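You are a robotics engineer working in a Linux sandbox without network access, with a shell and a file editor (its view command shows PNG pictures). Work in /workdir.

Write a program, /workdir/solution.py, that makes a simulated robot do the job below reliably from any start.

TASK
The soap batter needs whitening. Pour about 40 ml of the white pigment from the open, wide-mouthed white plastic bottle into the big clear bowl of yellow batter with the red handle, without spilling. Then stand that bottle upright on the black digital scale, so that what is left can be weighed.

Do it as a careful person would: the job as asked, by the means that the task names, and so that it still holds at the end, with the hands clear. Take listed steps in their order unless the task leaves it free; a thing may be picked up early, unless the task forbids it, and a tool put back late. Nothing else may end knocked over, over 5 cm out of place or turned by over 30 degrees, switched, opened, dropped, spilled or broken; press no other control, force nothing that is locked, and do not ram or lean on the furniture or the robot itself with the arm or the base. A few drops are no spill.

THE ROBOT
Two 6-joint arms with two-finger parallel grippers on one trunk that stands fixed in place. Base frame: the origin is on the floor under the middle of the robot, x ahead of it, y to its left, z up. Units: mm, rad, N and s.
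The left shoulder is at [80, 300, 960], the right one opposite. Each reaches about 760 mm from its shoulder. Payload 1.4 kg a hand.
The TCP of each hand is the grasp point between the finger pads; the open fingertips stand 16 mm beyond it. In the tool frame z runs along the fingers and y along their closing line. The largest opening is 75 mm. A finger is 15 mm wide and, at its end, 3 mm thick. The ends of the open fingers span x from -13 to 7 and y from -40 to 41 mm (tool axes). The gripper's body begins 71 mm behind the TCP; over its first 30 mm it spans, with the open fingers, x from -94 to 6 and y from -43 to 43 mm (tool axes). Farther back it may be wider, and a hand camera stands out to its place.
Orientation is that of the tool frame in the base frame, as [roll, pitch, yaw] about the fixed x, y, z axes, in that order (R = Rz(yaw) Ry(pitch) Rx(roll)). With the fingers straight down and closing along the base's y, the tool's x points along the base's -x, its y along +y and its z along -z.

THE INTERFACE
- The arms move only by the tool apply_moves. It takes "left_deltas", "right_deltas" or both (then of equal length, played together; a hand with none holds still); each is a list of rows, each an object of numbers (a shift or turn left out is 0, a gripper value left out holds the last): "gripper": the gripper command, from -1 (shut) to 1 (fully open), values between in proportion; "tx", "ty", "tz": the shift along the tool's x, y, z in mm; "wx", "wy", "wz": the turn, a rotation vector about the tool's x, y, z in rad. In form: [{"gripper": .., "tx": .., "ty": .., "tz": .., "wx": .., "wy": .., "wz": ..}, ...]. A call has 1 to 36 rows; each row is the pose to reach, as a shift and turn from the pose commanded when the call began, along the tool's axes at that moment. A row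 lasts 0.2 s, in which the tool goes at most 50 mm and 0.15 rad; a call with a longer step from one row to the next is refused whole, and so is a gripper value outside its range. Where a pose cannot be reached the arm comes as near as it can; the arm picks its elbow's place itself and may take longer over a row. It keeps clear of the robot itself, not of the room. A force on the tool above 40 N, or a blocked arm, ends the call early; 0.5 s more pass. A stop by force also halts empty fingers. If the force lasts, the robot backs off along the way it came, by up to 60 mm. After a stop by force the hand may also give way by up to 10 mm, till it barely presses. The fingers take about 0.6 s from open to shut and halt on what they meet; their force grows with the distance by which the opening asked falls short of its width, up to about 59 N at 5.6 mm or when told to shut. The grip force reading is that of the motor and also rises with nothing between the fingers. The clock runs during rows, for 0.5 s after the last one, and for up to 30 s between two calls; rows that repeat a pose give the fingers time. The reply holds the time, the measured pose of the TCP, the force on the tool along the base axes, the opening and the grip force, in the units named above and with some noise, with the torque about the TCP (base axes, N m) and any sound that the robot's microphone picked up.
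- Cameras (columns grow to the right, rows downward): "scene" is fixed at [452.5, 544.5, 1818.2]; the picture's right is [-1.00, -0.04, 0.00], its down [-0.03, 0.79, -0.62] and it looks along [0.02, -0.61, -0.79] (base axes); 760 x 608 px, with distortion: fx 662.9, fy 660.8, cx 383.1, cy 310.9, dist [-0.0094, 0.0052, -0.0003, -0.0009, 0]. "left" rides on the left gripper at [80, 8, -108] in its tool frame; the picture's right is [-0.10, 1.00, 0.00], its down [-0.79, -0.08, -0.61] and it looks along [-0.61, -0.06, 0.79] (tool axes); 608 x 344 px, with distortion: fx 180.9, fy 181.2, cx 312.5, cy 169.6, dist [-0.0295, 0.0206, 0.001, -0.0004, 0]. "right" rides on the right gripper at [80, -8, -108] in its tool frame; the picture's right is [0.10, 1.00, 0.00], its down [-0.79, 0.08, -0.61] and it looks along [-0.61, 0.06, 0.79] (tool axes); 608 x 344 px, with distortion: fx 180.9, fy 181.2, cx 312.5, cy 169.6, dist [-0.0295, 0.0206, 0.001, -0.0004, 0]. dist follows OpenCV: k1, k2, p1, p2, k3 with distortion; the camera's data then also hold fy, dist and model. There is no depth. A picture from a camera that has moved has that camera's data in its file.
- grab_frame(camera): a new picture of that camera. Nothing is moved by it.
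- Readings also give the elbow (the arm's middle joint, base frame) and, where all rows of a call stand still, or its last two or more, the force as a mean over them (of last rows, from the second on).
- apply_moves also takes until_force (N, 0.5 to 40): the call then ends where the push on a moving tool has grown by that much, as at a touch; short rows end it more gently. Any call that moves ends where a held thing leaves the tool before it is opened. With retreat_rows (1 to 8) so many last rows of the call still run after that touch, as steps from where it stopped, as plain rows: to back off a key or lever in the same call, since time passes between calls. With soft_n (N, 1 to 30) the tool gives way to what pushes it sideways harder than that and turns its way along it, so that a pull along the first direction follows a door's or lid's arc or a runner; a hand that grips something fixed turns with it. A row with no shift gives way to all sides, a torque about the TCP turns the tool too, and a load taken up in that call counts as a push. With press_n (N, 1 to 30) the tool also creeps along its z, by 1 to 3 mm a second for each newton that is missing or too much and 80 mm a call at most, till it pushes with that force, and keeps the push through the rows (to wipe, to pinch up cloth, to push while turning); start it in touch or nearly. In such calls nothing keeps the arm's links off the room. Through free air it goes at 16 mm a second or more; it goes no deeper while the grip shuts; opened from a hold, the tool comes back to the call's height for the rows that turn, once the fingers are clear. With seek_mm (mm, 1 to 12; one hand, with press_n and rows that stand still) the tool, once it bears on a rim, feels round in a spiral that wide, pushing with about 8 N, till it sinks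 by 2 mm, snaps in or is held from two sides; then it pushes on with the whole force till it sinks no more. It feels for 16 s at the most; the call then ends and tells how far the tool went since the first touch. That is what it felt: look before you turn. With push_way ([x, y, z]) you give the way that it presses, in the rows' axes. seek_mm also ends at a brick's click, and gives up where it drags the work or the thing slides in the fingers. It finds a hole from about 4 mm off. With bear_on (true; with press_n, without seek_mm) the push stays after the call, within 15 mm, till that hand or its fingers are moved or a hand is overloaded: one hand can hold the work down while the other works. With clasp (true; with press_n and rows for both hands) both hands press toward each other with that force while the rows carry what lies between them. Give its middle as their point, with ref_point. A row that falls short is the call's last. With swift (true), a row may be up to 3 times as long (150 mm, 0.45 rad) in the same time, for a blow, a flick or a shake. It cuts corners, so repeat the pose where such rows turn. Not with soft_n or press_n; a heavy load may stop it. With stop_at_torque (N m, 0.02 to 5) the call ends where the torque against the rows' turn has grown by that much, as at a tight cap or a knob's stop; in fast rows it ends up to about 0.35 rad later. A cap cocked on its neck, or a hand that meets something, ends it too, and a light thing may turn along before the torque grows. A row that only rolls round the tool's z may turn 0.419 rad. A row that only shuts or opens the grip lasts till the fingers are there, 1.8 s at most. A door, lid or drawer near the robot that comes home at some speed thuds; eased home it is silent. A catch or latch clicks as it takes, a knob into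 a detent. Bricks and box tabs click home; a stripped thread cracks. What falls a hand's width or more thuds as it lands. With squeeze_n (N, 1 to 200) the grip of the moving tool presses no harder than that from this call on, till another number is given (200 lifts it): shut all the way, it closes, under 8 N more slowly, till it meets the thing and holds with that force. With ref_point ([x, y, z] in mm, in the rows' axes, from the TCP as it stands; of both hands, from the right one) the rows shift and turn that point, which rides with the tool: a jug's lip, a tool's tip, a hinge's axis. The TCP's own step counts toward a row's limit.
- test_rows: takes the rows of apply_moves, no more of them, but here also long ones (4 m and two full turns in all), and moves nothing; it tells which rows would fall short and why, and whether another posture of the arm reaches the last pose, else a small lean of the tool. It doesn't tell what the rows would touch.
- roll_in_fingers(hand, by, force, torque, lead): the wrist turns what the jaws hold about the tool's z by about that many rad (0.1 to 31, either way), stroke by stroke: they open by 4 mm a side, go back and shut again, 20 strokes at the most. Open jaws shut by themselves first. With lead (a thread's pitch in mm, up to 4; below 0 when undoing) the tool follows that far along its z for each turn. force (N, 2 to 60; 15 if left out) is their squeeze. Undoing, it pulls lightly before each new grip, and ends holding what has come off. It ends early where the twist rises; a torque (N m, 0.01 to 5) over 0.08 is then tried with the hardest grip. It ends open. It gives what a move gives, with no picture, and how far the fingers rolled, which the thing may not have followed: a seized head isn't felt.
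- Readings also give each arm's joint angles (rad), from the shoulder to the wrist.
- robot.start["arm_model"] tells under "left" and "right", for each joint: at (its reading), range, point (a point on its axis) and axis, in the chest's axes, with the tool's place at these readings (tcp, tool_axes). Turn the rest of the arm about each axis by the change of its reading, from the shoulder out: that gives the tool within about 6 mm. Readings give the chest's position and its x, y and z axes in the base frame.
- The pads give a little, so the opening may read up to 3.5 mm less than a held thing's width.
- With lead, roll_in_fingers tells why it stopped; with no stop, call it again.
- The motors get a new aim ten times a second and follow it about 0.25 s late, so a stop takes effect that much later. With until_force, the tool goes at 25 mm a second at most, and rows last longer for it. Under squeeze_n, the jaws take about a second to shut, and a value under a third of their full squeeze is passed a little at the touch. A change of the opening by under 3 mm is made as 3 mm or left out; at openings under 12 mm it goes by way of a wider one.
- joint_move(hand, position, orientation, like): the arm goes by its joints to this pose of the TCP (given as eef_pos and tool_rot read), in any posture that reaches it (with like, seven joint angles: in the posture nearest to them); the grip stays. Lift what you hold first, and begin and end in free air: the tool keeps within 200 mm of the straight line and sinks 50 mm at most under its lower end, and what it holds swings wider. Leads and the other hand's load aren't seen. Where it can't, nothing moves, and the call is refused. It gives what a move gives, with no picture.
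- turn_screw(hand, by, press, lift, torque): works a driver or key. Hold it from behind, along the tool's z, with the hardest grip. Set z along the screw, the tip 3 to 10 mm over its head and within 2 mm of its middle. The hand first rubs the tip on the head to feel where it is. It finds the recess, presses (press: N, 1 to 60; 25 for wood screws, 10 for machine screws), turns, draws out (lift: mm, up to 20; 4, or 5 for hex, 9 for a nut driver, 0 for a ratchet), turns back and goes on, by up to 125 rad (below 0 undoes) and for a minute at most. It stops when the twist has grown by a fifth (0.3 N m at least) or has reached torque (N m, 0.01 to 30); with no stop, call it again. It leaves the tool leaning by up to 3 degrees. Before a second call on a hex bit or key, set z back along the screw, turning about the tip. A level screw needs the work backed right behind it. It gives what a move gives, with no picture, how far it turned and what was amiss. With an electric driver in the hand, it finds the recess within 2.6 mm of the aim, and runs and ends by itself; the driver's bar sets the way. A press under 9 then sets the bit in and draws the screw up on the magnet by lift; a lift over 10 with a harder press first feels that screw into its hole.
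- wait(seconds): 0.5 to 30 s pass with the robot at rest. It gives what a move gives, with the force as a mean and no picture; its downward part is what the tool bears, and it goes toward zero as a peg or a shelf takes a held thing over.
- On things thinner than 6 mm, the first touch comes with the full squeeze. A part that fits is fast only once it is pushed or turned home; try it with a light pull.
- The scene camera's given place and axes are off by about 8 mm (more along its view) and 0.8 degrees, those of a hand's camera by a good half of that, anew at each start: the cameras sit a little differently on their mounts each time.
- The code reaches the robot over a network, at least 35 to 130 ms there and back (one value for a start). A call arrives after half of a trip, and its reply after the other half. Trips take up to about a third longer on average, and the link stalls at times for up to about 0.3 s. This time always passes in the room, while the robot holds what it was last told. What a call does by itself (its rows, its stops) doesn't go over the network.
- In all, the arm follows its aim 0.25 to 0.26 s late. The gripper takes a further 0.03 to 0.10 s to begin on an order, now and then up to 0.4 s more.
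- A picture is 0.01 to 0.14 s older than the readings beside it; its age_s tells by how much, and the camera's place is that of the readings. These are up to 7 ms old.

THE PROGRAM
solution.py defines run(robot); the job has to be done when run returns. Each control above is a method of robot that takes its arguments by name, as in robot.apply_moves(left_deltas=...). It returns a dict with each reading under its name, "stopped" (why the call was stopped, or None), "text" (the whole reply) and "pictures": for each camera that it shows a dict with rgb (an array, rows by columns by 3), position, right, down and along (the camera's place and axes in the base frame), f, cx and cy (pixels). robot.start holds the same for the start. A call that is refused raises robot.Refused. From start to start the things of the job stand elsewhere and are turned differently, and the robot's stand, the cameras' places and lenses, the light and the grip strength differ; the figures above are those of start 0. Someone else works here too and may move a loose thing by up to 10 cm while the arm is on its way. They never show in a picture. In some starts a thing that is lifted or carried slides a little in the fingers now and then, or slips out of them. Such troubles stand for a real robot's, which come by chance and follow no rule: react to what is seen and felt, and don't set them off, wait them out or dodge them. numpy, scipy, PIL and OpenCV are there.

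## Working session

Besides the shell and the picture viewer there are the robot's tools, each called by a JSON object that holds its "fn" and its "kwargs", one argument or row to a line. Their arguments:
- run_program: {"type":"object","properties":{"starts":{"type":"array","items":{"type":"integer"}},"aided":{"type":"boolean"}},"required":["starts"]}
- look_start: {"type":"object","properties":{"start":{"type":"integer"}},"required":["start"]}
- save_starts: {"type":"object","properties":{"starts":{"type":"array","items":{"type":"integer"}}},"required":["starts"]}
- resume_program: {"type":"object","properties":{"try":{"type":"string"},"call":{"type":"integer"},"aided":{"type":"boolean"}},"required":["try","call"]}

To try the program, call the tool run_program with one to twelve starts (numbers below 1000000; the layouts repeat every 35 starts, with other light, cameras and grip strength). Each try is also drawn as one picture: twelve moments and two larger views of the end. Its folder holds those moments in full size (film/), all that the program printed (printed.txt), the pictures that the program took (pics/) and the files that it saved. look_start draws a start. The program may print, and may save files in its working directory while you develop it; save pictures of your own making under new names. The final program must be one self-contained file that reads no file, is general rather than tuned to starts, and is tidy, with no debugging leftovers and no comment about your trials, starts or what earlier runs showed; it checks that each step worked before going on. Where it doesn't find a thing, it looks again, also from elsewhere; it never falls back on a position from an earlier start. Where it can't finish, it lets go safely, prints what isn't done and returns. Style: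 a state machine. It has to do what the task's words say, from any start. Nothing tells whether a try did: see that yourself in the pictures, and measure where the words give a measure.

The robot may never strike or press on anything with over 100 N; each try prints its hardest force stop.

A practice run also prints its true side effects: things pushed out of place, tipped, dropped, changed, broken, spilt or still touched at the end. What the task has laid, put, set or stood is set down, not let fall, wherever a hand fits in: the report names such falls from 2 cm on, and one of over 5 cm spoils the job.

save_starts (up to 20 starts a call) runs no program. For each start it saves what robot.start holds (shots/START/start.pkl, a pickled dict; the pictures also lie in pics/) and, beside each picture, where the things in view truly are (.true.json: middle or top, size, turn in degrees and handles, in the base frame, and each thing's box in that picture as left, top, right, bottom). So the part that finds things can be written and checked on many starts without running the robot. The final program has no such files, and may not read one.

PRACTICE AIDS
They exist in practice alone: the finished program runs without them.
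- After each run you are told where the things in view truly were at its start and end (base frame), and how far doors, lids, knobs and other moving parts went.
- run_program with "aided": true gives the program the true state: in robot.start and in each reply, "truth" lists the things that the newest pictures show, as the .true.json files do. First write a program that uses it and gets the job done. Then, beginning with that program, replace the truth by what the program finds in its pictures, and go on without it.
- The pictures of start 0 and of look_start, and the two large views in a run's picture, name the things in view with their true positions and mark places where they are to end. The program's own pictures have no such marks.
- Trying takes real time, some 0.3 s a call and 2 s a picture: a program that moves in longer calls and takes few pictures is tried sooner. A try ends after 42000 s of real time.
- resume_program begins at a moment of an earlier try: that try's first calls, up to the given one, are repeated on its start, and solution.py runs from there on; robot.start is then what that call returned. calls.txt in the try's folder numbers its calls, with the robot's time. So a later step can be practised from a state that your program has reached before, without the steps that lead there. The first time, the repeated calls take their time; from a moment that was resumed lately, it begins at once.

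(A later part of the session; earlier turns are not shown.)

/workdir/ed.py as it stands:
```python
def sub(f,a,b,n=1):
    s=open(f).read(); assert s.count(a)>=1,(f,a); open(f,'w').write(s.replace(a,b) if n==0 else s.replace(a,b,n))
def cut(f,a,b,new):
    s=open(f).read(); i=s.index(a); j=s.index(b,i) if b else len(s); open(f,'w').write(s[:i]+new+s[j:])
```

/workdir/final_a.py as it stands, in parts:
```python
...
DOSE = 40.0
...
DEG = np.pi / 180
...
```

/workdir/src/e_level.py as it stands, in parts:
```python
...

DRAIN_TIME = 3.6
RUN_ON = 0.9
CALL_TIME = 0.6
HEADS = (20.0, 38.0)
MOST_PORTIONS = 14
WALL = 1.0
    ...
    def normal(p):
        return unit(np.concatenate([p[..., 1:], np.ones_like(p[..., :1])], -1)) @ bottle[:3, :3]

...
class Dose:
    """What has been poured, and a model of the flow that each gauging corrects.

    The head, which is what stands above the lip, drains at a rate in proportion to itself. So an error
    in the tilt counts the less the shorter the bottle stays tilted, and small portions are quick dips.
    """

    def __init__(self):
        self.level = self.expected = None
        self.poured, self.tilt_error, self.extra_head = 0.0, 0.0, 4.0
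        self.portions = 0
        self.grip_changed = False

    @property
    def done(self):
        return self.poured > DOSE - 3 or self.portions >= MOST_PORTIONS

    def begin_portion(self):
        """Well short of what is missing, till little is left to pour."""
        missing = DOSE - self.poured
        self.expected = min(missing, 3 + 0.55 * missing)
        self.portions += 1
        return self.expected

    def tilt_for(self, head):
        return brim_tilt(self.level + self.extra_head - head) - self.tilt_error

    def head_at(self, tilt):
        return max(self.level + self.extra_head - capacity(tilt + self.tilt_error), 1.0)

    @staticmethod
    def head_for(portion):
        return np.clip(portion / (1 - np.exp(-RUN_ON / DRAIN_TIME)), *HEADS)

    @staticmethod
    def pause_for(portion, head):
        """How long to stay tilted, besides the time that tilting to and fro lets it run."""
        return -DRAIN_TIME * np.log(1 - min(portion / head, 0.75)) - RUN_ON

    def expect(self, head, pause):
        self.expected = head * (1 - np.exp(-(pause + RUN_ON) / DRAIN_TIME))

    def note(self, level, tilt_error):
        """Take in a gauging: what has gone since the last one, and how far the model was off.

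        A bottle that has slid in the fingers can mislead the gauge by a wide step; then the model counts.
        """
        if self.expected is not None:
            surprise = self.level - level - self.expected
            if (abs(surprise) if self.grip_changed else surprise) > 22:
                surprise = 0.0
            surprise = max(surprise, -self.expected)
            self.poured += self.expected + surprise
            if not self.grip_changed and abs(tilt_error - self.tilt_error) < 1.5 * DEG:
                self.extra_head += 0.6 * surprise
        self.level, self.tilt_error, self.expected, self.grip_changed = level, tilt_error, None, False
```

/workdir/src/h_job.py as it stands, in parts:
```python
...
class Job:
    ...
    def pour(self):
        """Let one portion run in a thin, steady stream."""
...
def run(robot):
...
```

```bash
cd /workdir && python3 t_flow5.py 1 0.4 0.7; python3 t_flow5.py 0.5 0.8 0.7; for r in runs/032_*; do echo $r; grep -E "^(LEVEL|POUR)" $r/log.txt; done
```

```text
[8.053, 4.548, 0.204, 0.038]
[[ 7  7 10 10 12 12 14 16 17 17 17 18 19 20 20 21 25 30 31 35 37 38 38 39 42 49]
 [ 1  1  1  1  2  2  2  3  3  3  3  3  3  4  4  4  6  8  8 10 11 12 12 12 14 18]
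 [ 2  2  1  5  3  1  1  2  1  2  5  3  2  5  4  4 -3  7  9 11 14 14  8 10 14 18]]
0 4 25 0.5 +- 1.5 [2.2 3.5 4.6]
4 7 15 -0.9 +- 2.6 [1.7 1.8 2.6]
7 11 18 -0.2 +- 2.7 [2.8 3.3 5.5]
11 20 17 -0.6 +- 3.2 [2.7 2.8 4.2]
20 50 66 -0.8 +- 7.3 [ 9.3  9.4 11.5]
[5.246, 3.454, 0.591, 0.016]
[[ 6  6  7  7  9 11 11 11 13 14 14 15 15 17 19 22 26 31 32 33 35 35 35 40 46 50]
 [ 1  1  1  1  2  2  2  2  3  3  3  3  3  4  4  5  7  9  9  9 10 10 10 12 15 17]
 [ 2  2  1  1  3  5  2  2  2  5  1  1  5  4  3 -3  4  9 11 14 10  7 14  8 18 14]]
0 4 22 0.3 +- 1.2 [1.8 2.6 2.7]
4 7 18 -0.9 +- 2.4 [1.7 1.9 2.1]
7 11 19 0.2 +- 2.6 [3.4 4.1 4.8]
11 20 14 -1.2 +- 3.1 [1.6 3.  3.1]
20 50 68 -0.9 +- 7.2 [ 9.   9.9 11.2]
runs/032_start28
LEVEL 260.5 poured 0.0 (portion 0.0, predicted 0.0) extra 4.0 gaugebias -1.6 pitch 18
POUR want 25.0 head 34.8 pause 3.60 tilt 74.3 extra 4.0
LEVEL 251.9 poured 8.7 (portion 8.7, predicted 24.8) extra -5.7 gaugebias -2.2 pitch 18
POUR want 20.2 head 38.5 pause 1.70 tilt 76.4 extra -5.7
LEVEL 228.4 poured 32.1 (portion 23.4, predicted 19.8) extra -5.7 gaugebias -1.7 pitch 23
LEVEL 229.7 poured 32.1 (portion -1.2, predicted 0.0) extra -5.7 gaugebias 0.8 pitch 22
POUR want 7.4 head 38.6 pause 0.00 tilt 75.1 extra -5.7
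LEVEL 211.9 poured 49.9 (portion 17.8, predicted 8.5) extra -0.1 gaugebias 1.4 pitch 22
runs/032_start55
LEVEL 253.0 poured 0.0 (portion 0.0, predicted 0.0) extra 4.0 gaugebias -0.8 pitch 25
POUR want 25.0 head 44.4 pause 2.10 tilt 74.7 extra 4.0
LEVEL 211.6 poured 41.3 (portion 41.3, predicted 25.1) extra 13.7 gaugebias -2.2 pitch 25
runs/032_start56
LEVEL 256.4 poured 0.0 (portion 0.0, predicted 0.0) extra 4.0 gaugebias 0.8 pitch 22
POUR want 25.0 head 39.9 pause 2.50 tilt 72.5 extra 4.0
LEVEL 224.7 poured 31.7 (portion 31.7, predicted 24.4) extra 4.0 gaugebias -0.9 pitch 22
POUR want 7.6 head 32.4 pause 0.00 tilt 76.0 extra 4.0
LEVEL 210.5 poured 45.9 (portion 14.2, predicted 7.2) extra 8.2 gaugebias -1.4 pitch 22
runs/032_start57
LEVEL 258.1 poured 0.0 (portion 0.0, predicted 0.0) extra 4.0 gaugebias 1.5 pitch 24
POUR want 25.0 head 33.8 pause 3.90 tilt 71.1 extra 4.0
LEVEL 234.4 poured 23.7 (portion 23.7, predicted 24.9) extra 3.3 gaugebias 1.6 pitch 24
POUR want 11.9 head 39.2 pause 0.00 tilt 73.3 extra 3.3
LEVEL 220.1 poured 38.0 (portion 14.3, predicted 8.7) extra 6.7 gaugebias 2.0 pitch 24
runs/032_start59
LEVEL 255.9 poured 0.0 (portion 0.0, predicted 0.0) extra 4.0 gaugebias 1.0 pitch 22
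POUR want 25.0 head 40.9 pause 2.60 tilt 72.4 extra 4.0
LEVEL 224.3 poured 31.6 (portion 31.6, predicted 25.4) extra 7.7 gaugebias 1.5 pitch 22
POUR want 7.6 head 38.1 pause 0.00 tilt 73.8 extra 7.7
LEVEL 213.4 poured 42.5 (portion 10.9, predicted 8.4) extra 9.2 gaugebias 1.1 pitch 22
runs/032_start61
LEVEL 255.0 poured 0.0 (portion 0.0, predicted 0.0) extra 4.0 gaugebias -1.4 pitch 25
POUR want 25.0 head 33.9 pause 3.90 tilt 74.3 extra 4.0
LEVEL 223.5 poured 31.5 (portion 31.5, predicted 24.9) extra 7.9 gaugebias -1.2 pitch 25
POUR want 7.7 head 33.7 pause 0.00 tilt 76.2 extra 7.9
LEVEL 213.8 poured 41.2 (portion 9.7, predicted 7.5) extra 9.3 gaugebias -1.3 pitch 25
runs/032_start62
LEVEL 250.0 poured 0.0 (portion 0.0, predicted 0.0) extra 4.0 gaugebias 2.0 pitch 25
POUR want 25.0 head 40.0 pause 2.60 tilt 71.7 extra 4.0
LEVEL 219.4 poured 30.6 (portion 30.6, predicted 24.9) extra 7.4 gaugebias 1.8 pitch 25
POUR want 8.2 head 40.6 pause 0.00 tilt 74.1 extra 7.4
LEVEL 211.2 poured 38.8 (portion 8.3, predicted 9.0) extra 7.0 gaugebias 0.9 pitch 25
runs/032_start63
LEVEL 252.9 poured 0.0 (portion 0.0, predicted 0.0) extra 4.0 gaugebias -1.0 pitch 19
POUR want 25.0 head 40.9 pause 2.50 tilt 74.6 extra 4.0
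LEVEL 228.5 poured 24.5 (portion 24.5, predicted 25.0) extra 3.7 gaugebias -1.3 pitch 19
POUR want 11.5 head 31.6 pause 0.00 tilt 76.0 extra 3.7
LEVEL 214.4 poured 38.6 (portion 14.1, predicted 7.0) extra 8.0 gaugebias -1.3 pitch 19
```

```bash
cd /workdir && cat > t_pol.py <<'E'
import numpy as np, itertools
rng=np.random.default_rng(0)
TAU,T0,C=4.55,.2,.038
def flow(h,p): return np.maximum(h,0)*(1-np.exp(-(p+T0+C*np.maximum(h,0))/TAU))
def sim(a,b,h0,h1,done,gain,N=20000,tgt=40):
    t=lambda s:s*rng.standard_t(5,N)*0.8
    e=t(10); extra=np.zeros(N); true=np.zeros(N); g0=t(1.6); est=np.zeros(N); n=np.zeros(N)
    for k in range(14):
        act=est<=done
        miss=tgt-est; want=np.minimum(miss,a+b*miss); h=h0+h1*want+rng.normal(0,3,N); h=np.maximum(h,2)
        p=-TAU*np.log(1-np.clip(want/h,0,.75))-T0-C*h; p=np.where(p-.6>=.5,p,0)
        jump=rng.random(N)<.08; e=np.where(jump,.5*e+t(8),e); extra=np.where(jump,np.maximum(extra,0),extra)
        pr=flow(h,p); got=flow(h+e-extra+t(4),p)*act; true+=got
        new=true+t(1.6)-g0; s=new-est-pr; extra+=act*gain*s; est=np.where(act,np.maximum(new,est),est); n+=act
    return true,n
for a,b,h0,h1,done,gain,tgt in [(3,.55,20,1,37,.6,40),(1.5,.5,12,1.2,37,.5,40),(1.5,.5,12,1.2,38,.5,41),(2,.5,12,1.2,37.5,.5,40),(2,.5,10,1.4,37.5,.5,40),(2,.5,14,1.2,37.5,.5,40),(2,.5,12,1.2,37.5,.8,40),(2,.5,12,1.2,37.5,.3,40),(3,.45,12,1.2,37.5,.5,40),(3,.4,12,1.2,37.5,.5,40),(3,.4,12,1.5,37.5,.5,40)]:
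    v,n=sim(a,b,h0,h1,done,gain,tgt=tgt); print(a,b,h0,h1,done,gain,'mean %.1f sd %.1f  out5 %.3f out8 %.4f n %.1f'%(v.mean(),v.std(),(abs(v-40)>5).mean(),(abs(v-40)>8).mean(),n.mean()))
E
python3 t_pol.py
```

```text
3 0.55 20 1 37 0.6 mean 40.7 sd 4.1  out5 0.152 out8 0.0408 n 3.0
1.5 0.5 12 1.2 37 0.5 mean 39.3 sd 3.5  out5 0.110 out8 0.0225 n 4.0
1.5 0.5 12 1.2 38 0.5 mean 40.3 sd 3.4  out5 0.100 out8 0.0241 n 4.0
2 0.5 12 1.2 37.5 0.5 mean 39.9 sd 3.6  out5 0.098 out8 0.0220 n 3.9
2 0.5 10 1.4 37.5 0.5 mean 39.8 sd 3.4  out5 0.101 out8 0.0239 n 4.0
2 0.5 14 1.2 37.5 0.5 mean 40.1 sd 3.6  out5 0.101 out8 0.0231 n 4.0
2 0.5 12 1.2 37.5 0.8 mean 39.9 sd 3.5  out5 0.102 out8 0.0232 n 3.7
2 0.5 12 1.2 37.5 0.3 mean 39.9 sd 3.6  out5 0.113 out8 0.0284 n 4.1
3 0.45 12 1.2 37.5 0.5 mean 40.1 sd 3.5  out5 0.108 out8 0.0257 n 3.8
3 0.4 12 1.2 37.5 0.5 mean 39.9 sd 3.3  out5 0.101 out8 0.0202 n 4.3
3 0.4 12 1.5 37.5 0.5 mean 39.9 sd 3.6  out5 0.097 out8 0.0210 n 4.6
```

```bash
cd /workdir && cat > /tmp/e.py <<'E'
from ed import sub
f='src/e_level.py'
sub(f,'''DRAIN_TIME = 3.6
RUN_ON = 0.9
CALL_TIME = 0.6
HEADS = (20.0, 38.0)
''','''DRAIN_TIME = 4.5
CALL_TIME = 0.6
EXTRA_HEAD = 8.0
''')
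sub(f,'''    The head, which is what stands above the lip, drains at a rate in proportion to itself. So an error
    in the tilt counts the less the shorter the bottle stays tilted, and small portions are quick dips.
''','''    The head, which is what stands above the lip, drains at a rate in proportion to itself.
''')
sub(f,"self.extra_head = 0.0, 0.0, 4.0","self.extra_head = 0.0, 0.0, EXTRA_HEAD")
sub(f,"self.poured > DOSE - 3 or","self.poured > DOSE - 2.5 or")
sub(f,'''        """Well short of what is missing, till little is left to pour."""''','''        """About half of what is missing, till little is left to pour."""''')
sub(f,"min(missing, 3 + 0.55 * missing)","min(missing, 2 + 0.5 * missing)")
sub(f,'''    @staticmethod
    def head_for(portion):
        return np.clip(portion / (1 - np.exp(-RUN_ON / DRAIN_TIME)), *HEADS)

    @staticmethod
    def pause_for(portion, head):
        """How long to stay tilted, besides the time that tilting to and fro lets it run."""
        return -DRAIN_TIME * np.log(1 - min(portion / head, 0.75)) - RUN_ON

    def expect(self, head, pause):
        self.expected = head * (1 - np.exp(-(pause + RUN_ON) / DRAIN_TIME))
''','''    @staticmethod
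    def head_for(portion):
        return 12 + 1.2 * portion

    @staticmethod
    def run_on(head):
        """How long the pigment runs while the bottle is tilted to and fro."""
        return 0.2 + 0.038 * head

    def pause_for(self, portion, head):
        return -DRAIN_TIME * np.log(1 - min(portion / head, 0.75)) - self.run_on(head)

    def expect(self, head, pause):
        self.expected = head * (1 - np.exp(-(pause + self.run_on(head)) / DRAIN_TIME))
''')
sub(f,'''        A bottle that has slid in the fingers can mislead the gauge by a wide step; then the model counts.
        """
''','''        A bottle that has slid in the fingers can mislead the gauge by a wide step; then the model counts.
        Its tilt is then less sure too, so the next portion errs on the small side.
        """
''')
sub(f,'''            if not self.grip_changed and abs(tilt_error - self.tilt_error) < 1.5 * DEG:
                self.extra_head += 0.6 * surprise
        self.level, self.tilt_error, self.expected, self.grip_changed = level, tilt_error, None, False
''','''            if not self.grip_changed:
                self.extra_head += 0.5 * surprise
        if self.grip_changed:
            self.extra_head = max(self.extra_head, EXTRA_HEAD)
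        self.level, self.tilt_error, self.expected, self.grip_changed = level, 0.7 * tilt_error, None, False
''')
E
PYTHONPATH=. python3 /tmp/e.py && ./mk.sh dev/none.py && sed -n '/^class Dose/,$p' src/e_level.py
```

```text
class Dose:
    """What has been poured, and a model of the flow that each gauging corrects.

    The head, which is what stands above the lip, drains at a rate in proportion to itself.
    """

    def __init__(self):
        self.level = self.expected = None
        self.poured, self.tilt_error, self.extra_head = 0.0, 0.0, EXTRA_HEAD
        self.portions = 0
        self.grip_changed = False

    @property
    def done(self):
        return self.poured > DOSE - 2.5 or self.portions >= MOST_PORTIONS

    def begin_portion(self):
        """About half of what is missing, till little is left to pour."""
        missing = DOSE - self.poured
        self.expected = min(missing, 2 + 0.5 * missing)
        self.portions += 1
        return self.expected

    def tilt_for(self, head):
        return brim_tilt(self.level + self.extra_head - head) - self.tilt_error

    def head_at(self, tilt):
        return max(self.level + self.extra_head - capacity(tilt + self.tilt_error), 1.0)

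    @staticmethod
    def head_for(portion):
        return 12 + 1.2 * portion

    @staticmethod
    def run_on(head):
        """How long the pigment runs while the bottle is tilted to and fro."""
        return 0.2 + 0.038 * head

    def pause_for(self, portion, head):
        return -DRAIN_TIME * np.log(1 - min(portion / head, 0.75)) - self.run_on(head)

    def expect(self, head, pause):
        self.expected = head * (1 - np.exp(-(pause + self.run_on(head)) / DRAIN_TIME))

    def note(self, level, tilt_error):
        """Take in a gauging: what has gone since the last one, and how far the model was off.

        A bottle that has slid in the fingers can mislead the gauge by a wide step; then the model counts.
        Its tilt is then less sure too, so the next portion errs on the small side.
        """
        if self.expected is not None:
            surprise = self.level - level - self.expected
            if (abs(surprise) if self.grip_changed else surprise) > 22:
                surprise = 0.0
            surprise = max(surprise, -self.expected)
            self.poured += self.expected + surprise
            if not self.grip_changed:
                self.extra_head += 0.5 * surprise
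        if self.grip_changed:
            self.extra_head = max(self.extra_head, EXTRA_HEAD)
        self.level, self.tilt_error, self.expected, self.grip_changed = level, 0.7 * tilt_error, None, False
```

```bash
cd /workdir && cat src/d_find.py; cat src/e_bottle.py
```

```text
# --------------------------------------------------------------------------- bowl and scale

CELL = 4.0
FARTHEST_MOVE = 130.0
PLAUSIBLE = 0.85
STENCIL = np.stack(np.meshgrid(*[np.arange(-42, 43) * CELL] * 2, indexing="ij"), -1)
WORK_AREA = np.array([[340, -600], [900, 600]])


@dataclass
class Sighting:
    """Where a thing was seen. A score of 1 or more is a sure find."""
    place: np.ndarray
    yaw: float
    score: float

    def distance(self, place):
        return np.linalg.norm((place - self.place)[..., :2], axis=-1)


def search_area(last, height):
    """A level grid of places around a last sighting, or over the whole work area, with a margin.

    Also gives what each place adds to a score: the last place holds against all but clearly better ones.
    """
    low, high = last.place[:2] + [[-FARTHEST_MOVE], [FARTHEST_MOVE]] if last else WORK_AREA
    cells = [np.arange(a // CELL - 42, b // CELL + 43) * CELL for a, b in zip(low, high)]
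    places = np.stack(np.meshgrid(*cells, height, indexing="ij"), -1)[:, :, 0]
    if last:
        distance = last.distance(places)
        return places, np.select([distance < 9, distance < FARTHEST_MOVE], [0.3, 0], -np.inf)
    return places, np.where(((places[..., :2] > low) & (places[..., :2] < high)).all(-1), 0, -np.inf)


def from_above(view, image, places):
    """An image of values from 0 to 1 laid onto these places; one half where they are hidden."""
    return 0.5 + sample((image - 0.5) * view.clear, view.project(places))


def coverage(plan, shape):
    """For each place on the plan, its mean over the shape laid there."""
    return cv2.filter2D(plan, -1, shape.astype(np.float32) / shape.sum(), borderType=cv2.BORDER_CONSTANT)


def best_placement(rate, places, favour):
    """The place and yaw where rate(x, y) of the turned stencil is highest."""
    best = Sighting(np.zeros(3), 0.0, -np.inf)
    for yaw in np.arange(0, 360, 5) * DEG:
        scores = rate(*np.moveaxis(STENCIL @ turn(yaw * UP)[:2, :2], -1, 0)) + favour
        cell = np.unravel_index(scores.argmax(), scores.shape)
        if scores[cell] > best.score:
            best = Sighting(places[cell], yaw, float(scores[cell]))
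    return best


def bowl_colours(view):
    """How yellow and how red each pixel is, from 0 to 1."""
    r, g, b = np.moveaxis(view.colours() + 0.05, -1, 0)
    return (ramp((np.minimum(r, g) - b - 0.7 * np.abs(r - g)) / r, 0.03, 0.22),
            ramp((r - g - np.abs(g - b)) / r, 0.04, 0.2))


def find_bowl(view, last=None):
    """The middle of the rim and the way to the spout: a yellow disc with a red band beside it."""
    places, favour = search_area(last, BOWL_TOP)
    yellow, red = bowl_colours(view)
    batter, handle = from_above(view, yellow, places - (BOWL_TOP - BATTER_TOP) * UP), from_above(view, red, places)
    radius = np.linalg.norm(STENCIL, axis=-1)
    disc = coverage(batter, radius < BATTER_RADIUS) - coverage(batter, abs(radius - BATTER_RADIUS - 14) < 12)

    def rate(x, y):
        band = (x < 0) & (radius > BOWL_RADIUS - 2) & (radius < 153) & (abs(y) < 77)
        around = (x < 0) & (radius > BOWL_RADIUS - 2) & (radius < 167) & (abs(y) < 93) & ~band
        return disc + coverage(handle, band) - coverage(handle, around)

    return best_placement(rate, places, favour)


def find_scale(view, last=None):
    """The middle of the scale and the way from its display: a dark slab with a green window."""
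    places, favour = search_area(last, SCALE_TOP)
    r, g, b = np.moveaxis(view.colours() + 0.05, -1, 0)
    dark = from_above(view, ramp(-g, -0.65, -0.4), places)
    green = from_above(view, ramp((g - np.maximum(r, b)) / g, 0.01, 0.06) * ramp(g, 0.4, 0.6), places)

    def rate(x, y):
        inset = np.minimum(SCALE_HALF[0] - abs(x), SCALE_HALF[1] - abs(y))
        window = (abs(x + 86) < 12) & (abs(y) < 30)
        slab = coverage(dark, (inset > 0) & ~window) + coverage(dark, (inset > 0) & (inset < 12))
        surround = coverage(dark, (inset < -6) & (inset > -30))
        return slab - 2 * surround + 2 * coverage(green, window) - 1

    return best_placement(rate, places, favour)


# --------------------------------------------------------------------------- fingers and bottle

def shifted(parameters):
    """A pose from a shift and a turn vector, side by side."""
    return pose(parameters[..., :3], turn(parameters[..., 3:]))


def finger_edges(name):
    """Points on the open fingers' outline in the tool frame, their tangents and the way out."""
    side = 1 if name == "left" else -1
    edges = [([6.8, side * 8, -64.4], [6.8, side * 20, -64.4], UP, 6)]
    for s in (1, -1):
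        outer = [[6, s * 40.4, 13], [6, s * 44.9, -12], [6, s * 57.3, -42]]
        inner = [[-10.9, s * 37.5, 10], [-23.1, s * 37.5, -6], [-31.7, s * 37.5, -20]]
        edges += [(*outer[:2], [0, s, 0], 8), (*outer[1:], [0, s, 0], 8), (*inner[:2], [0, -s, 0], 6),
                  (*inner[1:], [0, -s, 0], 5), ([6, s * 38.3, 14.5], [6, s * 39.3, 14.5], UP, 2)]
    rows = [(np.add(a, np.subtract(b, a) * (k + 0.5) / count), unit(np.subtract(b, a)), out)
            for a, b, out, count in edges for k in range(count)]
    return np.moveaxis(np.array(rows, float), 1, 0)


def camera_mount(picture, tool, name):
    """The hand camera's true pose in the tool frame, from where its picture shows the open fingers."""
    view = View(picture, inverse(tool) @ camera_pose(picture))
    points, tangents, outward = finger_edges(name)
    pixels = view.project(points)
    along = view.project(points + tangents) - pixels
    normal = unit(np.c_[-along[:, 1], along[:, 0]])
    sign = np.sign(((view.project(points + outward) - pixels) * normal).sum(1))
    shifts = np.array(list(itertools.product(np.arange(-15, 15.1, 1.5), repeat=3)))
    tried, out = view.project(points + shifts[:, None]), 2 * sign[:, None] * normal
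    contrast = np.clip(sample(view.grey, tried + out) - sample(view.grey, tried - out), -0.6, 0.6).mean(1)
    about = pose(view.eye)

    def moved(parameters):
        return about @ shifted(parameters) @ inverse(about)

    found = snap_to_edges(view, lambda p: (carry(moved(p), points), tangents),
                          np.r_[shifts[contrast.argmax()], 0, 0, 0], np.repeat([5, 0.01], 3), 3, sign)
    return inverse(moved(found)) @ view.frame, contrast.max()


# The bottle's outline (radius, height, slope) and its round edges (radius, height, half arc, sign).
BOTTLE_OUTLINE = np.array([(BODY_RADIUS, height, 0) for height in np.linspace(10, 112, 16)]
                          + [(34.2, 124, 0), (33.3, 128, 0.4), (30.8, 131.5, 0.7)]
                          + [(NECK_RADIUS, height, 0) for height in (139, 143, 147)])
BOTTLE_HOOPS = np.array([(32.9, 2.0, 65, -1), (32.7, 119.2, 65, 0), (31.5, 130.8, 65, 0),
                         (NECK_RADIUS, 150.0, 70, 0)])
HOOP_SPREAD = np.linspace(-1, 1, 12)
BOTTLE_SIGNS = np.r_[np.zeros(2 * len(BOTTLE_OUTLINE)), np.repeat(BOTTLE_HOOPS[:, 3], len(HOOP_SPREAD))]
PART_ENDS = np.cumsum([len(BOTTLE_OUTLINE), len(BOTTLE_OUTLINE), len(HOOP_SPREAD)])


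def bottle_edges(frame, eye):
    """Points and tangents of the edges that a bottle in this pose (or each of these) shows."""
    eye = carry(inverse(frame), eye[None])
    radius, height, slope = np.tile(BOTTLE_OUTLINE, (2, 1)).T
    grazing = (radius - (eye[..., 2] - height) * np.tan(slope)) / np.hypot(eye[..., 0], eye[..., 1])
    out = heading(bearing(eye) + np.repeat([1, -1], len(BOTTLE_OUTLINE)) * np.arccos(np.clip(grazing, -1, 1)))
    outline = radius[:, None] * out + height[:, None] * UP
    along = unit(np.cross(out + np.tan(slope)[:, None] * UP, eye - outline))
    around = bearing(eye) + np.outer(BOTTLE_HOOPS[:, 2], HOOP_SPREAD).ravel() * DEG
    radius, height = np.repeat(BOTTLE_HOOPS[:, :2], len(HOOP_SPREAD), 0).T[..., None]
    points = np.concatenate([outline, radius * heading(around) + height * UP], -2)
    tangents = np.concatenate([along, heading(around + np.pi / 2)], -2)
    return carry(frame, points), tangents @ frame[..., :3, :3].swapaxes(-1, -2)


def fit_bottle(view, guess, spread, reluctance=0.0):
    """The bottle's pose near a guess, and how well the picture bears it out (0 to 1).

    The spread is how far the guess may be off: away from the camera, sideways, upward, in
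    lean to the side and in lean away. As one ring of the bottle looks much like the next,
    a shift along its axis has to fit better by the reluctance.
    """
    facing = bearing(carry(inverse(guess), view.eye[None]))[0]
    middle = pose(75 * UP, turn((facing + np.pi) * UP))

    def placed(p):
        return guess @ middle @ shifted(np.concatenate([p, 0 * p[..., :1]], -1)) @ inverse(middle)

    def agreement(p, blur):
        edges = bottle_edges(placed(p), view.eye)
        return edge_agreement(view, view.orientation(blur), *edges, BOTTLE_SIGNS).mean(-1)

    def doubt(p):
        return 0.008 * ((p / spread) ** 2).sum(1) + reluctance * ramp(np.abs(p[:, 2]), 2.5, 6)

    rng, spread = np.random.default_rng(0), np.array(spread, float)
    pixel = np.linalg.norm((guess @ middle)[:3, 3] - view.eye) / view.focal[0]
    step = np.minimum(pixel * np.array([3.5, 1, 1, 0.017, 0.035]), spread / 3)
    cloud = rng.normal(size=(10000, 5)) * spread
    for blur in (3.0, 2.2, 1.6, 1.2, 0.8, 0.5):
        best = cloud[np.argsort(doubt(cloud) - agreement(cloud, blur))[:int(60 * blur)]]
        cloud = np.vstack([best, np.repeat(best, 8, 0) + rng.normal(size=(8 * len(best), 5)) * step * 0.7 * blur])
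    found = snap_to_edges(view, lambda p: bottle_edges(placed(p), view.eye), best[0], spread,
                          np.clip(3 / pixel, 2, 4), BOTTLE_SIGNS)
    return placed(found), float(agreement(found, 0.5))


def find_bottle(view, places, blanks=()):
    """Which of these places holds the bottle: both its sides, foot and top, around a white lower half.

    The blanks are places where a close look has not found it; each counts against that place.
    """
    colours = view.colours() + 0.05
    white = ramp(-np.ptp(colours, axis=2) / colours.mean(2), -0.2, -0.08) * ramp(colours.mean(2), 0.35, 0.55)
    white = np.where(view.clear > 0, white, 0.6)
    inside = np.vstack([ring(18, height, 5) for height in (25, 45, 65)])

    def agreement(spots, blur):
        edges = edge_agreement(view, view.orientation(blur), *bottle_edges(pose(spots), view.eye), BOTTLE_SIGNS)
        return edges * sample(white, view.project(spots[:, None] + inside)).mean(-1, keepdims=True)

    scores, candidates = agreement(places, 1.5).mean(-1), []
    around = np.array(list(itertools.product(range(-6, 7), range(-6, 7), [0])))
    for _ in range(6):
        spots = places[scores.argmax()] + around
        scores[np.linalg.norm(places - spots.mean(0), axis=1) < 40] = -1
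        edges = np.vstack([agreement(spots + nearer * (view.eye - spots), 0.6) for nearer in (-0.025, 0, 0.025)])
        best = edges.mean(-1).argmax()
        weakest = min(part.mean() for part in np.split(edges[best], PART_ENDS))
        candidate = Sighting(spots[best % len(spots)], 0.0, float(edges[best].mean() + weakest) / 0.74)
        candidate.score -= 0.12 * sum(candidate.distance(blank) < 30 for blank in blanks)
        candidates.append(candidate)
    return max(candidates, key=lambda sighting: sighting.score)


def hide_hand(view, tool, name, fingers=True):
    """Mask out a hand's body and its open fingers in its own camera's picture."""
    side = 1 if name == "left" else -1
    boxes = [((-90, 7), (-43, 43), (-100, -71)), ((-20, 7), (-2 * side, 45 * side), (-75, -63))]
    parts = [np.array(list(itertools.product(*box)), float) for box in boxes]
    for s in (1, -1) if fingers else ():
        parts.append([1, s, 1] * np.array([[6, 37.5, 16], [-7, 37.5, 16], [6, 41, 16], [6, 37.5, -56], [6, 63, -56],
                                           [-32, 37.5, -20], [-95, 37.5, -56], [6, 58, -42]]))
    for part in parts:
        view.hide(carry(tool, part), margin=2)
```

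{"fn": "run_program", "kwargs": {
  "starts": [28,55,56,20,58,60,64,90,91,98]
}}

```text
start 28: the program ran to its end; ended at 567 s after 318 calls; force stops 0; side effects: none; picture: runs/033_start28/film.png
truly, at the start (base frame, mm): titanium dioxide bottle middle [509.0, 79.0, 975.0], turned 97.0 degrees; batter bowl middle [538.0, -162.0, 965.0], turned -74.0 degrees; digital scale pan top [568.0, 230.0, 918.0], turned -90.0 degrees; digital scale tare button middle [464.0, 175.0, 919.0], slid to -0.0 (shut 0.0, open 2.0); digital scale middle [550.0, 230.0, 909.0], turned -90.0 degrees; nozzle cap middle [550.0, -400.0, 926.0], turned -90.0 degrees
truly, at the end (base frame, mm): titanium dioxide bottle middle [572.0, 214.0, 993.0], turned 98.0 degrees; batter bowl middle [538.0, -162.0, 965.0], turned -74.0 degrees; digital scale pan top [568.0, 230.0, 918.0], turned -90.0 degrees; digital scale tare button middle [464.0, 175.0, 919.0], slid to -0.0 (shut 0.0, open 2.0); digital scale middle [550.0, 230.0, 909.0], turned -90.0 degrees
truly, parts that move: digital scale tare button slides from 0 (shut) to 2 (open) mm: -0 at the start, -0 to -0 on the way, -0 at the end
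Trouble: the bottle seems to have been moved.
Trouble: the right hand was stopped: stopped in row 12 (right hand): the held thing left the tool; the commanded pose is now the measured one.
About 41 ml of pigment have been poured.
The bottle stands on the scale.

start 55: the program ran to its end; ended at 192 s after 96 calls; force stops 0; side effects: none; picture: runs/033_start55/film.png
truly, at the start (base frame, mm): titanium dioxide bottle middle [550.0, 40.0, 975.0], turned -90.0 degrees; batter bowl middle [590.0, -238.0, 965.0], turned -158.0 degrees; digital scale pan top [568.0, 180.0, 918.0], turned -90.0 degrees; digital scale tare button middle [464.0, 125.0, 919.0], slid to -0.0 (shut 0.0, open 2.0); digital scale middle [550.0, 180.0, 909.0], turned -90.0 degrees; nozzle cap middle [550.0, -450.0, 926.0], turned -90.0 degrees
truly, at the end (base frame, mm): titanium dioxide bottle middle [564.0, 173.0, 993.0], turned -63.0 degrees; batter bowl middle [590.0, -238.0, 965.0], turned -158.0 degrees; digital scale pan top [568.0, 180.0, 918.0], turned -90.0 degrees; digital scale tare button middle [464.0, 125.0, 919.0], slid to -0.0 (shut 0.0, open 2.0); digital scale middle [550.0, 180.0, 909.0], turned -90.0 degrees
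truly, parts that move: digital scale tare button slides from 0 (shut) to 2 (open) mm: -0 at the start, -0 to -0 on the way, -0 at the end
Trouble: the right hand was stopped: stopped in row 8 (right hand): the held thing left the tool; the commanded pose is now the measured one.
About 41 ml of pigment have been poured.
The bottle stands on the scale.

start 56: the program ran to its end; ended at 161 s after 88 calls; force stops 0; side effects: none; picture: runs/033_start56/film.png
truly, at the start (base frame, mm): titanium dioxide bottle middle [547.0, 40.0, 975.0], turned -74.0 degrees; batter bowl middle [600.0, -203.0, 965.0], turned -159.0 degrees; digital scale pan top [618.0, 180.0, 918.0], turned -90.0 degrees; digital scale tare button middle [514.0, 125.0, 919.0], slid to -0.0 (shut 0.0, open 2.0); digital scale middle [600.0, 180.0, 909.0], turned -90.0 degrees; nozzle cap middle [600.0, -450.0, 926.0], turned -90.0 degrees
truly, at the end (base frame, mm): titanium dioxide bottle middle [602.0, 149.0, 993.0], turned -67.0 degrees; batter bowl middle [600.0, -203.0, 965.0], turned -159.0 degrees; digital scale pan top [618.0, 180.0, 918.0], turned -90.0 degrees; digital scale tare button middle [514.0, 125.0, 919.0], slid to -0.0 (shut 0.0, open 2.0); digital scale middle [600.0, 180.0, 909.0], turned -90.0 degrees
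truly, parts that move: digital scale tare button slides from 0 (shut) to 2 (open) mm: -0 at the start, -0 to -0 on the way, -0 at the end
About 39 ml of pigment have been poured.
The bottle stands on the scale.

start 20: the program ran to its end; ended at 363 s after 197 calls; force stops 0; side effects: none; picture: runs/033_start20/film.png
truly, at the start (base frame, mm): titanium dioxide bottle middle [550.0, 40.0, 975.0], turned -90.0 degrees; batter bowl middle [590.0, -238.0, 965.0], turned -158.0 degrees; digital scale pan top [568.0, 180.0, 918.0], turned -90.0 degrees; digital scale tare button middle [464.0, 125.0, 919.0], slid to -0.0 (shut 0.0, open 2.0); digital scale middle [550.0, 180.0, 909.0], turned -90.0 degrees; nozzle cap middle [550.0, -450.0, 926.0], turned -90.0 degrees
truly, at the end (base frame, mm): titanium dioxide bottle middle [566.0, 181.0, 993.0], turned -62.0 degrees; batter bowl middle [590.0, -238.0, 965.0], turned -158.0 degrees; digital scale pan top [568.0, 180.0, 918.0], turned -90.0 degrees; digital scale tare button middle [464.0, 125.0, 919.0], slid to -0.0 (shut 0.0, open 2.0); digital scale middle [550.0, 180.0, 909.0], turned -90.0 degrees
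truly, parts that move: digital scale tare button slides from 0 (shut) to 2 (open) mm: -0 at the start, -0 to -0 on the way, -0 at the end
Trouble: the right hand was stopped: stopped in row 9 (right hand): the held thing left the tool; the commanded pose is now the measured one.
About 39 ml of pigment have been poured.
The bottle stands on the scale.

start 58: the program ran to its end; ended at 157 s after 88 calls; force stops 0; side effects: none; picture: runs/033_start58/film.png
truly, at the start (base frame, mm): titanium dioxide bottle middle [550.0, -10.0, 975.0], turned -90.0 degrees; batter bowl middle [550.0, -246.0, 965.0], turned 121.0 degrees; digital scale pan top [568.0, 130.0, 918.0], turned -90.0 degrees; digital scale tare button middle [464.0, 75.0, 919.0], slid to -0.0 (shut 0.0, open 2.0); digital scale middle [550.0, 130.0, 909.0], turned -90.0 degrees; nozzle cap middle [550.0, -500.0, 926.0], turned -90.0 degrees
truly, at the end (base frame, mm): titanium dioxide bottle middle [575.0, 126.0, 993.0], turned -50.0 degrees; batter bowl middle [550.0, -246.0, 965.0], turned 120.0 degrees; digital scale pan top [568.0, 130.0, 918.0], turned -90.0 degrees; digital scale tare button middle [464.0, 75.0, 919.0], slid to -0.0 (shut 0.0, open 2.0); digital scale middle [550.0, 130.0, 909.0], turned -90.0 degrees
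truly, parts that move: digital scale tare button slides from 0 (shut) to 2 (open) mm: -0 at the start, -0 to -0 on the way, -0 at the end
About 39 ml of pigment have been poured.
The bottle stands on the scale.

start 60: the program ran to its end; ended at 176 s after 100 calls; force stops 0; side effects: none; picture: runs/033_start60/film.png
truly, at the start (base frame, mm): titanium dioxide bottle middle [602.0, -3.0, 975.0], turned 94.0 degrees; batter bowl middle [615.0, -209.0, 965.0], turned -5.0 degrees; digital scale pan top [568.0, 180.0, 918.0], turned -90.0 degrees; digital scale tare button middle [464.0, 125.0, 919.0], slid to -0.0 (shut 0.0, open 2.0); digital scale middle [550.0, 180.0, 909.0], turned -90.0 degrees; nozzle cap middle [550.0, -450.0, 926.0], turned -90.0 degrees
truly, at the end (base frame, mm): titanium dioxide bottle middle [563.0, 174.0, 993.0], turned 154.0 degrees; batter bowl middle [615.0, -209.0, 965.0], turned -5.0 degrees; digital scale pan top [568.0, 180.0, 918.0], turned -90.0 degrees; digital scale tare button middle [464.0, 125.0, 919.0], slid to -0.0 (shut 0.0, open 2.0); digital scale middle [550.0, 180.0, 909.0], turned -90.0 degrees
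truly, parts that move: digital scale tare button slides from 0 (shut) to 2 (open) mm: -0 at the start, -0 to -0 on the way, -0 at the end
About 41 ml of pigment have been poured.
The bottle stands on the scale.

start 64: the program ran to its end; ended at 201 s after 115 calls; force stops 0; side effects: none; picture: runs/033_start64/film.png
truly, at the start (base frame, mm): titanium dioxide bottle middle [581.0, -50.0, 975.0], turned -90.0 degrees; batter bowl middle [596.0, -237.0, 965.0], turned 6.0 degrees; digital scale pan top [568.0, 130.0, 918.0], turned -90.0 degrees; digital scale tare button middle [464.0, 75.0, 919.0], slid to -0.0 (shut 0.0, open 2.0); digital scale middle [550.0, 130.0, 909.0], turned -90.0 degrees; nozzle cap middle [550.0, -500.0, 926.0], turned -90.0 degrees
truly, at the end (base frame, mm): titanium dioxide bottle middle [573.0, 127.0, 993.0], turned -15.0 degrees; batter bowl middle [596.0, -237.0, 965.0], turned 6.0 degrees; digital scale pan top [568.0, 130.0, 918.0], turned -90.0 degrees; digital scale tare button middle [464.0, 75.0, 919.0], slid to -0.0 (shut 0.0, open 2.0); digital scale middle [550.0, 130.0, 909.0], turned -90.0 degrees
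truly, parts that move: digital scale tare button slides from 0 (shut) to 2 (open) mm: -0 at the start, -0 to -0 on the way, -0 at the end
About 39 ml of pigment have been poured.
The bottle stands on the scale.

start 90: the program ran to its end; ended at 292 s after 152 calls; force stops 0; side effects: none; picture: runs/033_start90/film.png
truly, at the start (base frame, mm): titanium dioxide bottle middle [550.0, 40.0, 975.0], turned -90.0 degrees; batter bowl middle [590.0, -238.0, 965.0], turned -158.0 degrees; digital scale pan top [568.0, 180.0, 918.0], turned -90.0 degrees; digital scale tare button middle [464.0, 125.0, 919.0], slid to -0.0 (shut 0.0, open 2.0); digital scale middle [550.0, 180.0, 909.0], turned -90.0 degrees; nozzle cap middle [550.0, -450.0, 926.0], turned -90.0 degrees
truly, at the end (base frame, mm): titanium dioxide bottle middle [546.0, 160.0, 993.0], turned -119.0 degrees; batter bowl middle [590.0, -238.0, 965.0], turned -158.0 degrees; digital scale pan top [568.0, 180.0, 918.0], turned -90.0 degrees; digital scale tare button middle [464.0, 125.0, 919.0], slid to -0.0 (shut 0.0, open 2.0); digital scale middle [550.0, 180.0, 909.0], turned -90.0 degrees
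truly, parts that move: digital scale tare button slides from 0 (shut) to 2 (open) mm: -0 at the start, -0 to -0 on the way, -0 at the end
Trouble: the right hand was stopped: stopped in row 10 (right hand): the held thing left the tool; the commanded pose is now the measured one.
Trouble: the right hand was stopped: stopped in row 10 (right hand): the held thing left the tool; the commanded pose is now the measured one.
About 38 ml of pigment have been poured.
The bottle stands on the scale.

start 91: the program ran to its end; ended at 269 s after 146 calls; force stops 0; side effects: none; picture: runs/033_start91/film.png
truly, at the start (base frame, mm): titanium dioxide bottle middle [547.0, 40.0, 975.0], turned -74.0 degrees; batter bowl middle [600.0, -203.0, 965.0], turned -159.0 degrees; digital scale pan top [618.0, 180.0, 918.0], turned -90.0 degrees; digital scale tare button middle [514.0, 125.0, 919.0], slid to -0.0 (shut 0.0, open 2.0); digital scale middle [600.0, 180.0, 909.0], turned -90.0 degrees; nozzle cap middle [600.0, -450.0, 926.0], turned -90.0 degrees
truly, at the end (base frame, mm): titanium dioxide bottle middle [616.0, 186.0, 993.0], turned -56.0 degrees; batter bowl middle [600.0, -203.0, 965.0], turned -159.0 degrees; digital scale pan top [618.0, 180.0, 918.0], turned -90.0 degrees; digital scale tare button middle [514.0, 125.0, 919.0], slid to -0.0 (shut 0.0, open 2.0); digital scale middle [600.0, 180.0, 909.0], turned -90.0 degrees
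truly, parts that move: digital scale tare button slides from 0 (shut) to 2 (open) mm: -0 at the start, -0 to -0 on the way, -0 at the end
About 42 ml of pigment have been poured.
The bottle stands on the scale.

start 98: the program ran to its end; ended at 531 s after 314 calls; force stops 0; side effects: none; picture: runs/033_start98/film.png
truly, at the start (base frame, mm): titanium dioxide bottle middle [509.0, 79.0, 975.0], turned 97.0 degrees; batter bowl middle [538.0, -162.0, 965.0], turned -74.0 degrees; digital scale pan top [568.0, 230.0, 918.0], turned -90.0 degrees; digital scale tare button middle [464.0, 175.0, 919.0], slid to -0.0 (shut 0.0, open 2.0); digital scale middle [550.0, 230.0, 909.0], turned -90.0 degrees; nozzle cap middle [550.0, -400.0, 926.0], turned -90.0 degrees
truly, at the end (base frame, mm): titanium dioxide bottle middle [571.0, 216.0, 993.0], turned 129.0 degrees; batter bowl middle [538.0, -162.0, 965.0], turned -74.0 degrees; digital scale pan top [568.0, 230.0, 918.0], turned -90.0 degrees; digital scale tare button middle [464.0, 175.0, 919.0], slid to -0.0 (shut 0.0, open 2.0); digital scale middle [550.0, 230.0, 909.0], turned -90.0 degrees
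truly, parts that move: digital scale tare button slides from 0 (shut) to 2 (open) mm: -0 at the start, -0 to -0 on the way, -0 at the end
Trouble: the right hand was stopped: stopped in row 8 (right hand): the held thing left the tool; the commanded pose is now the measured one.
About 37 ml of pigment have been poured.
The bottle stands on the scale.
```

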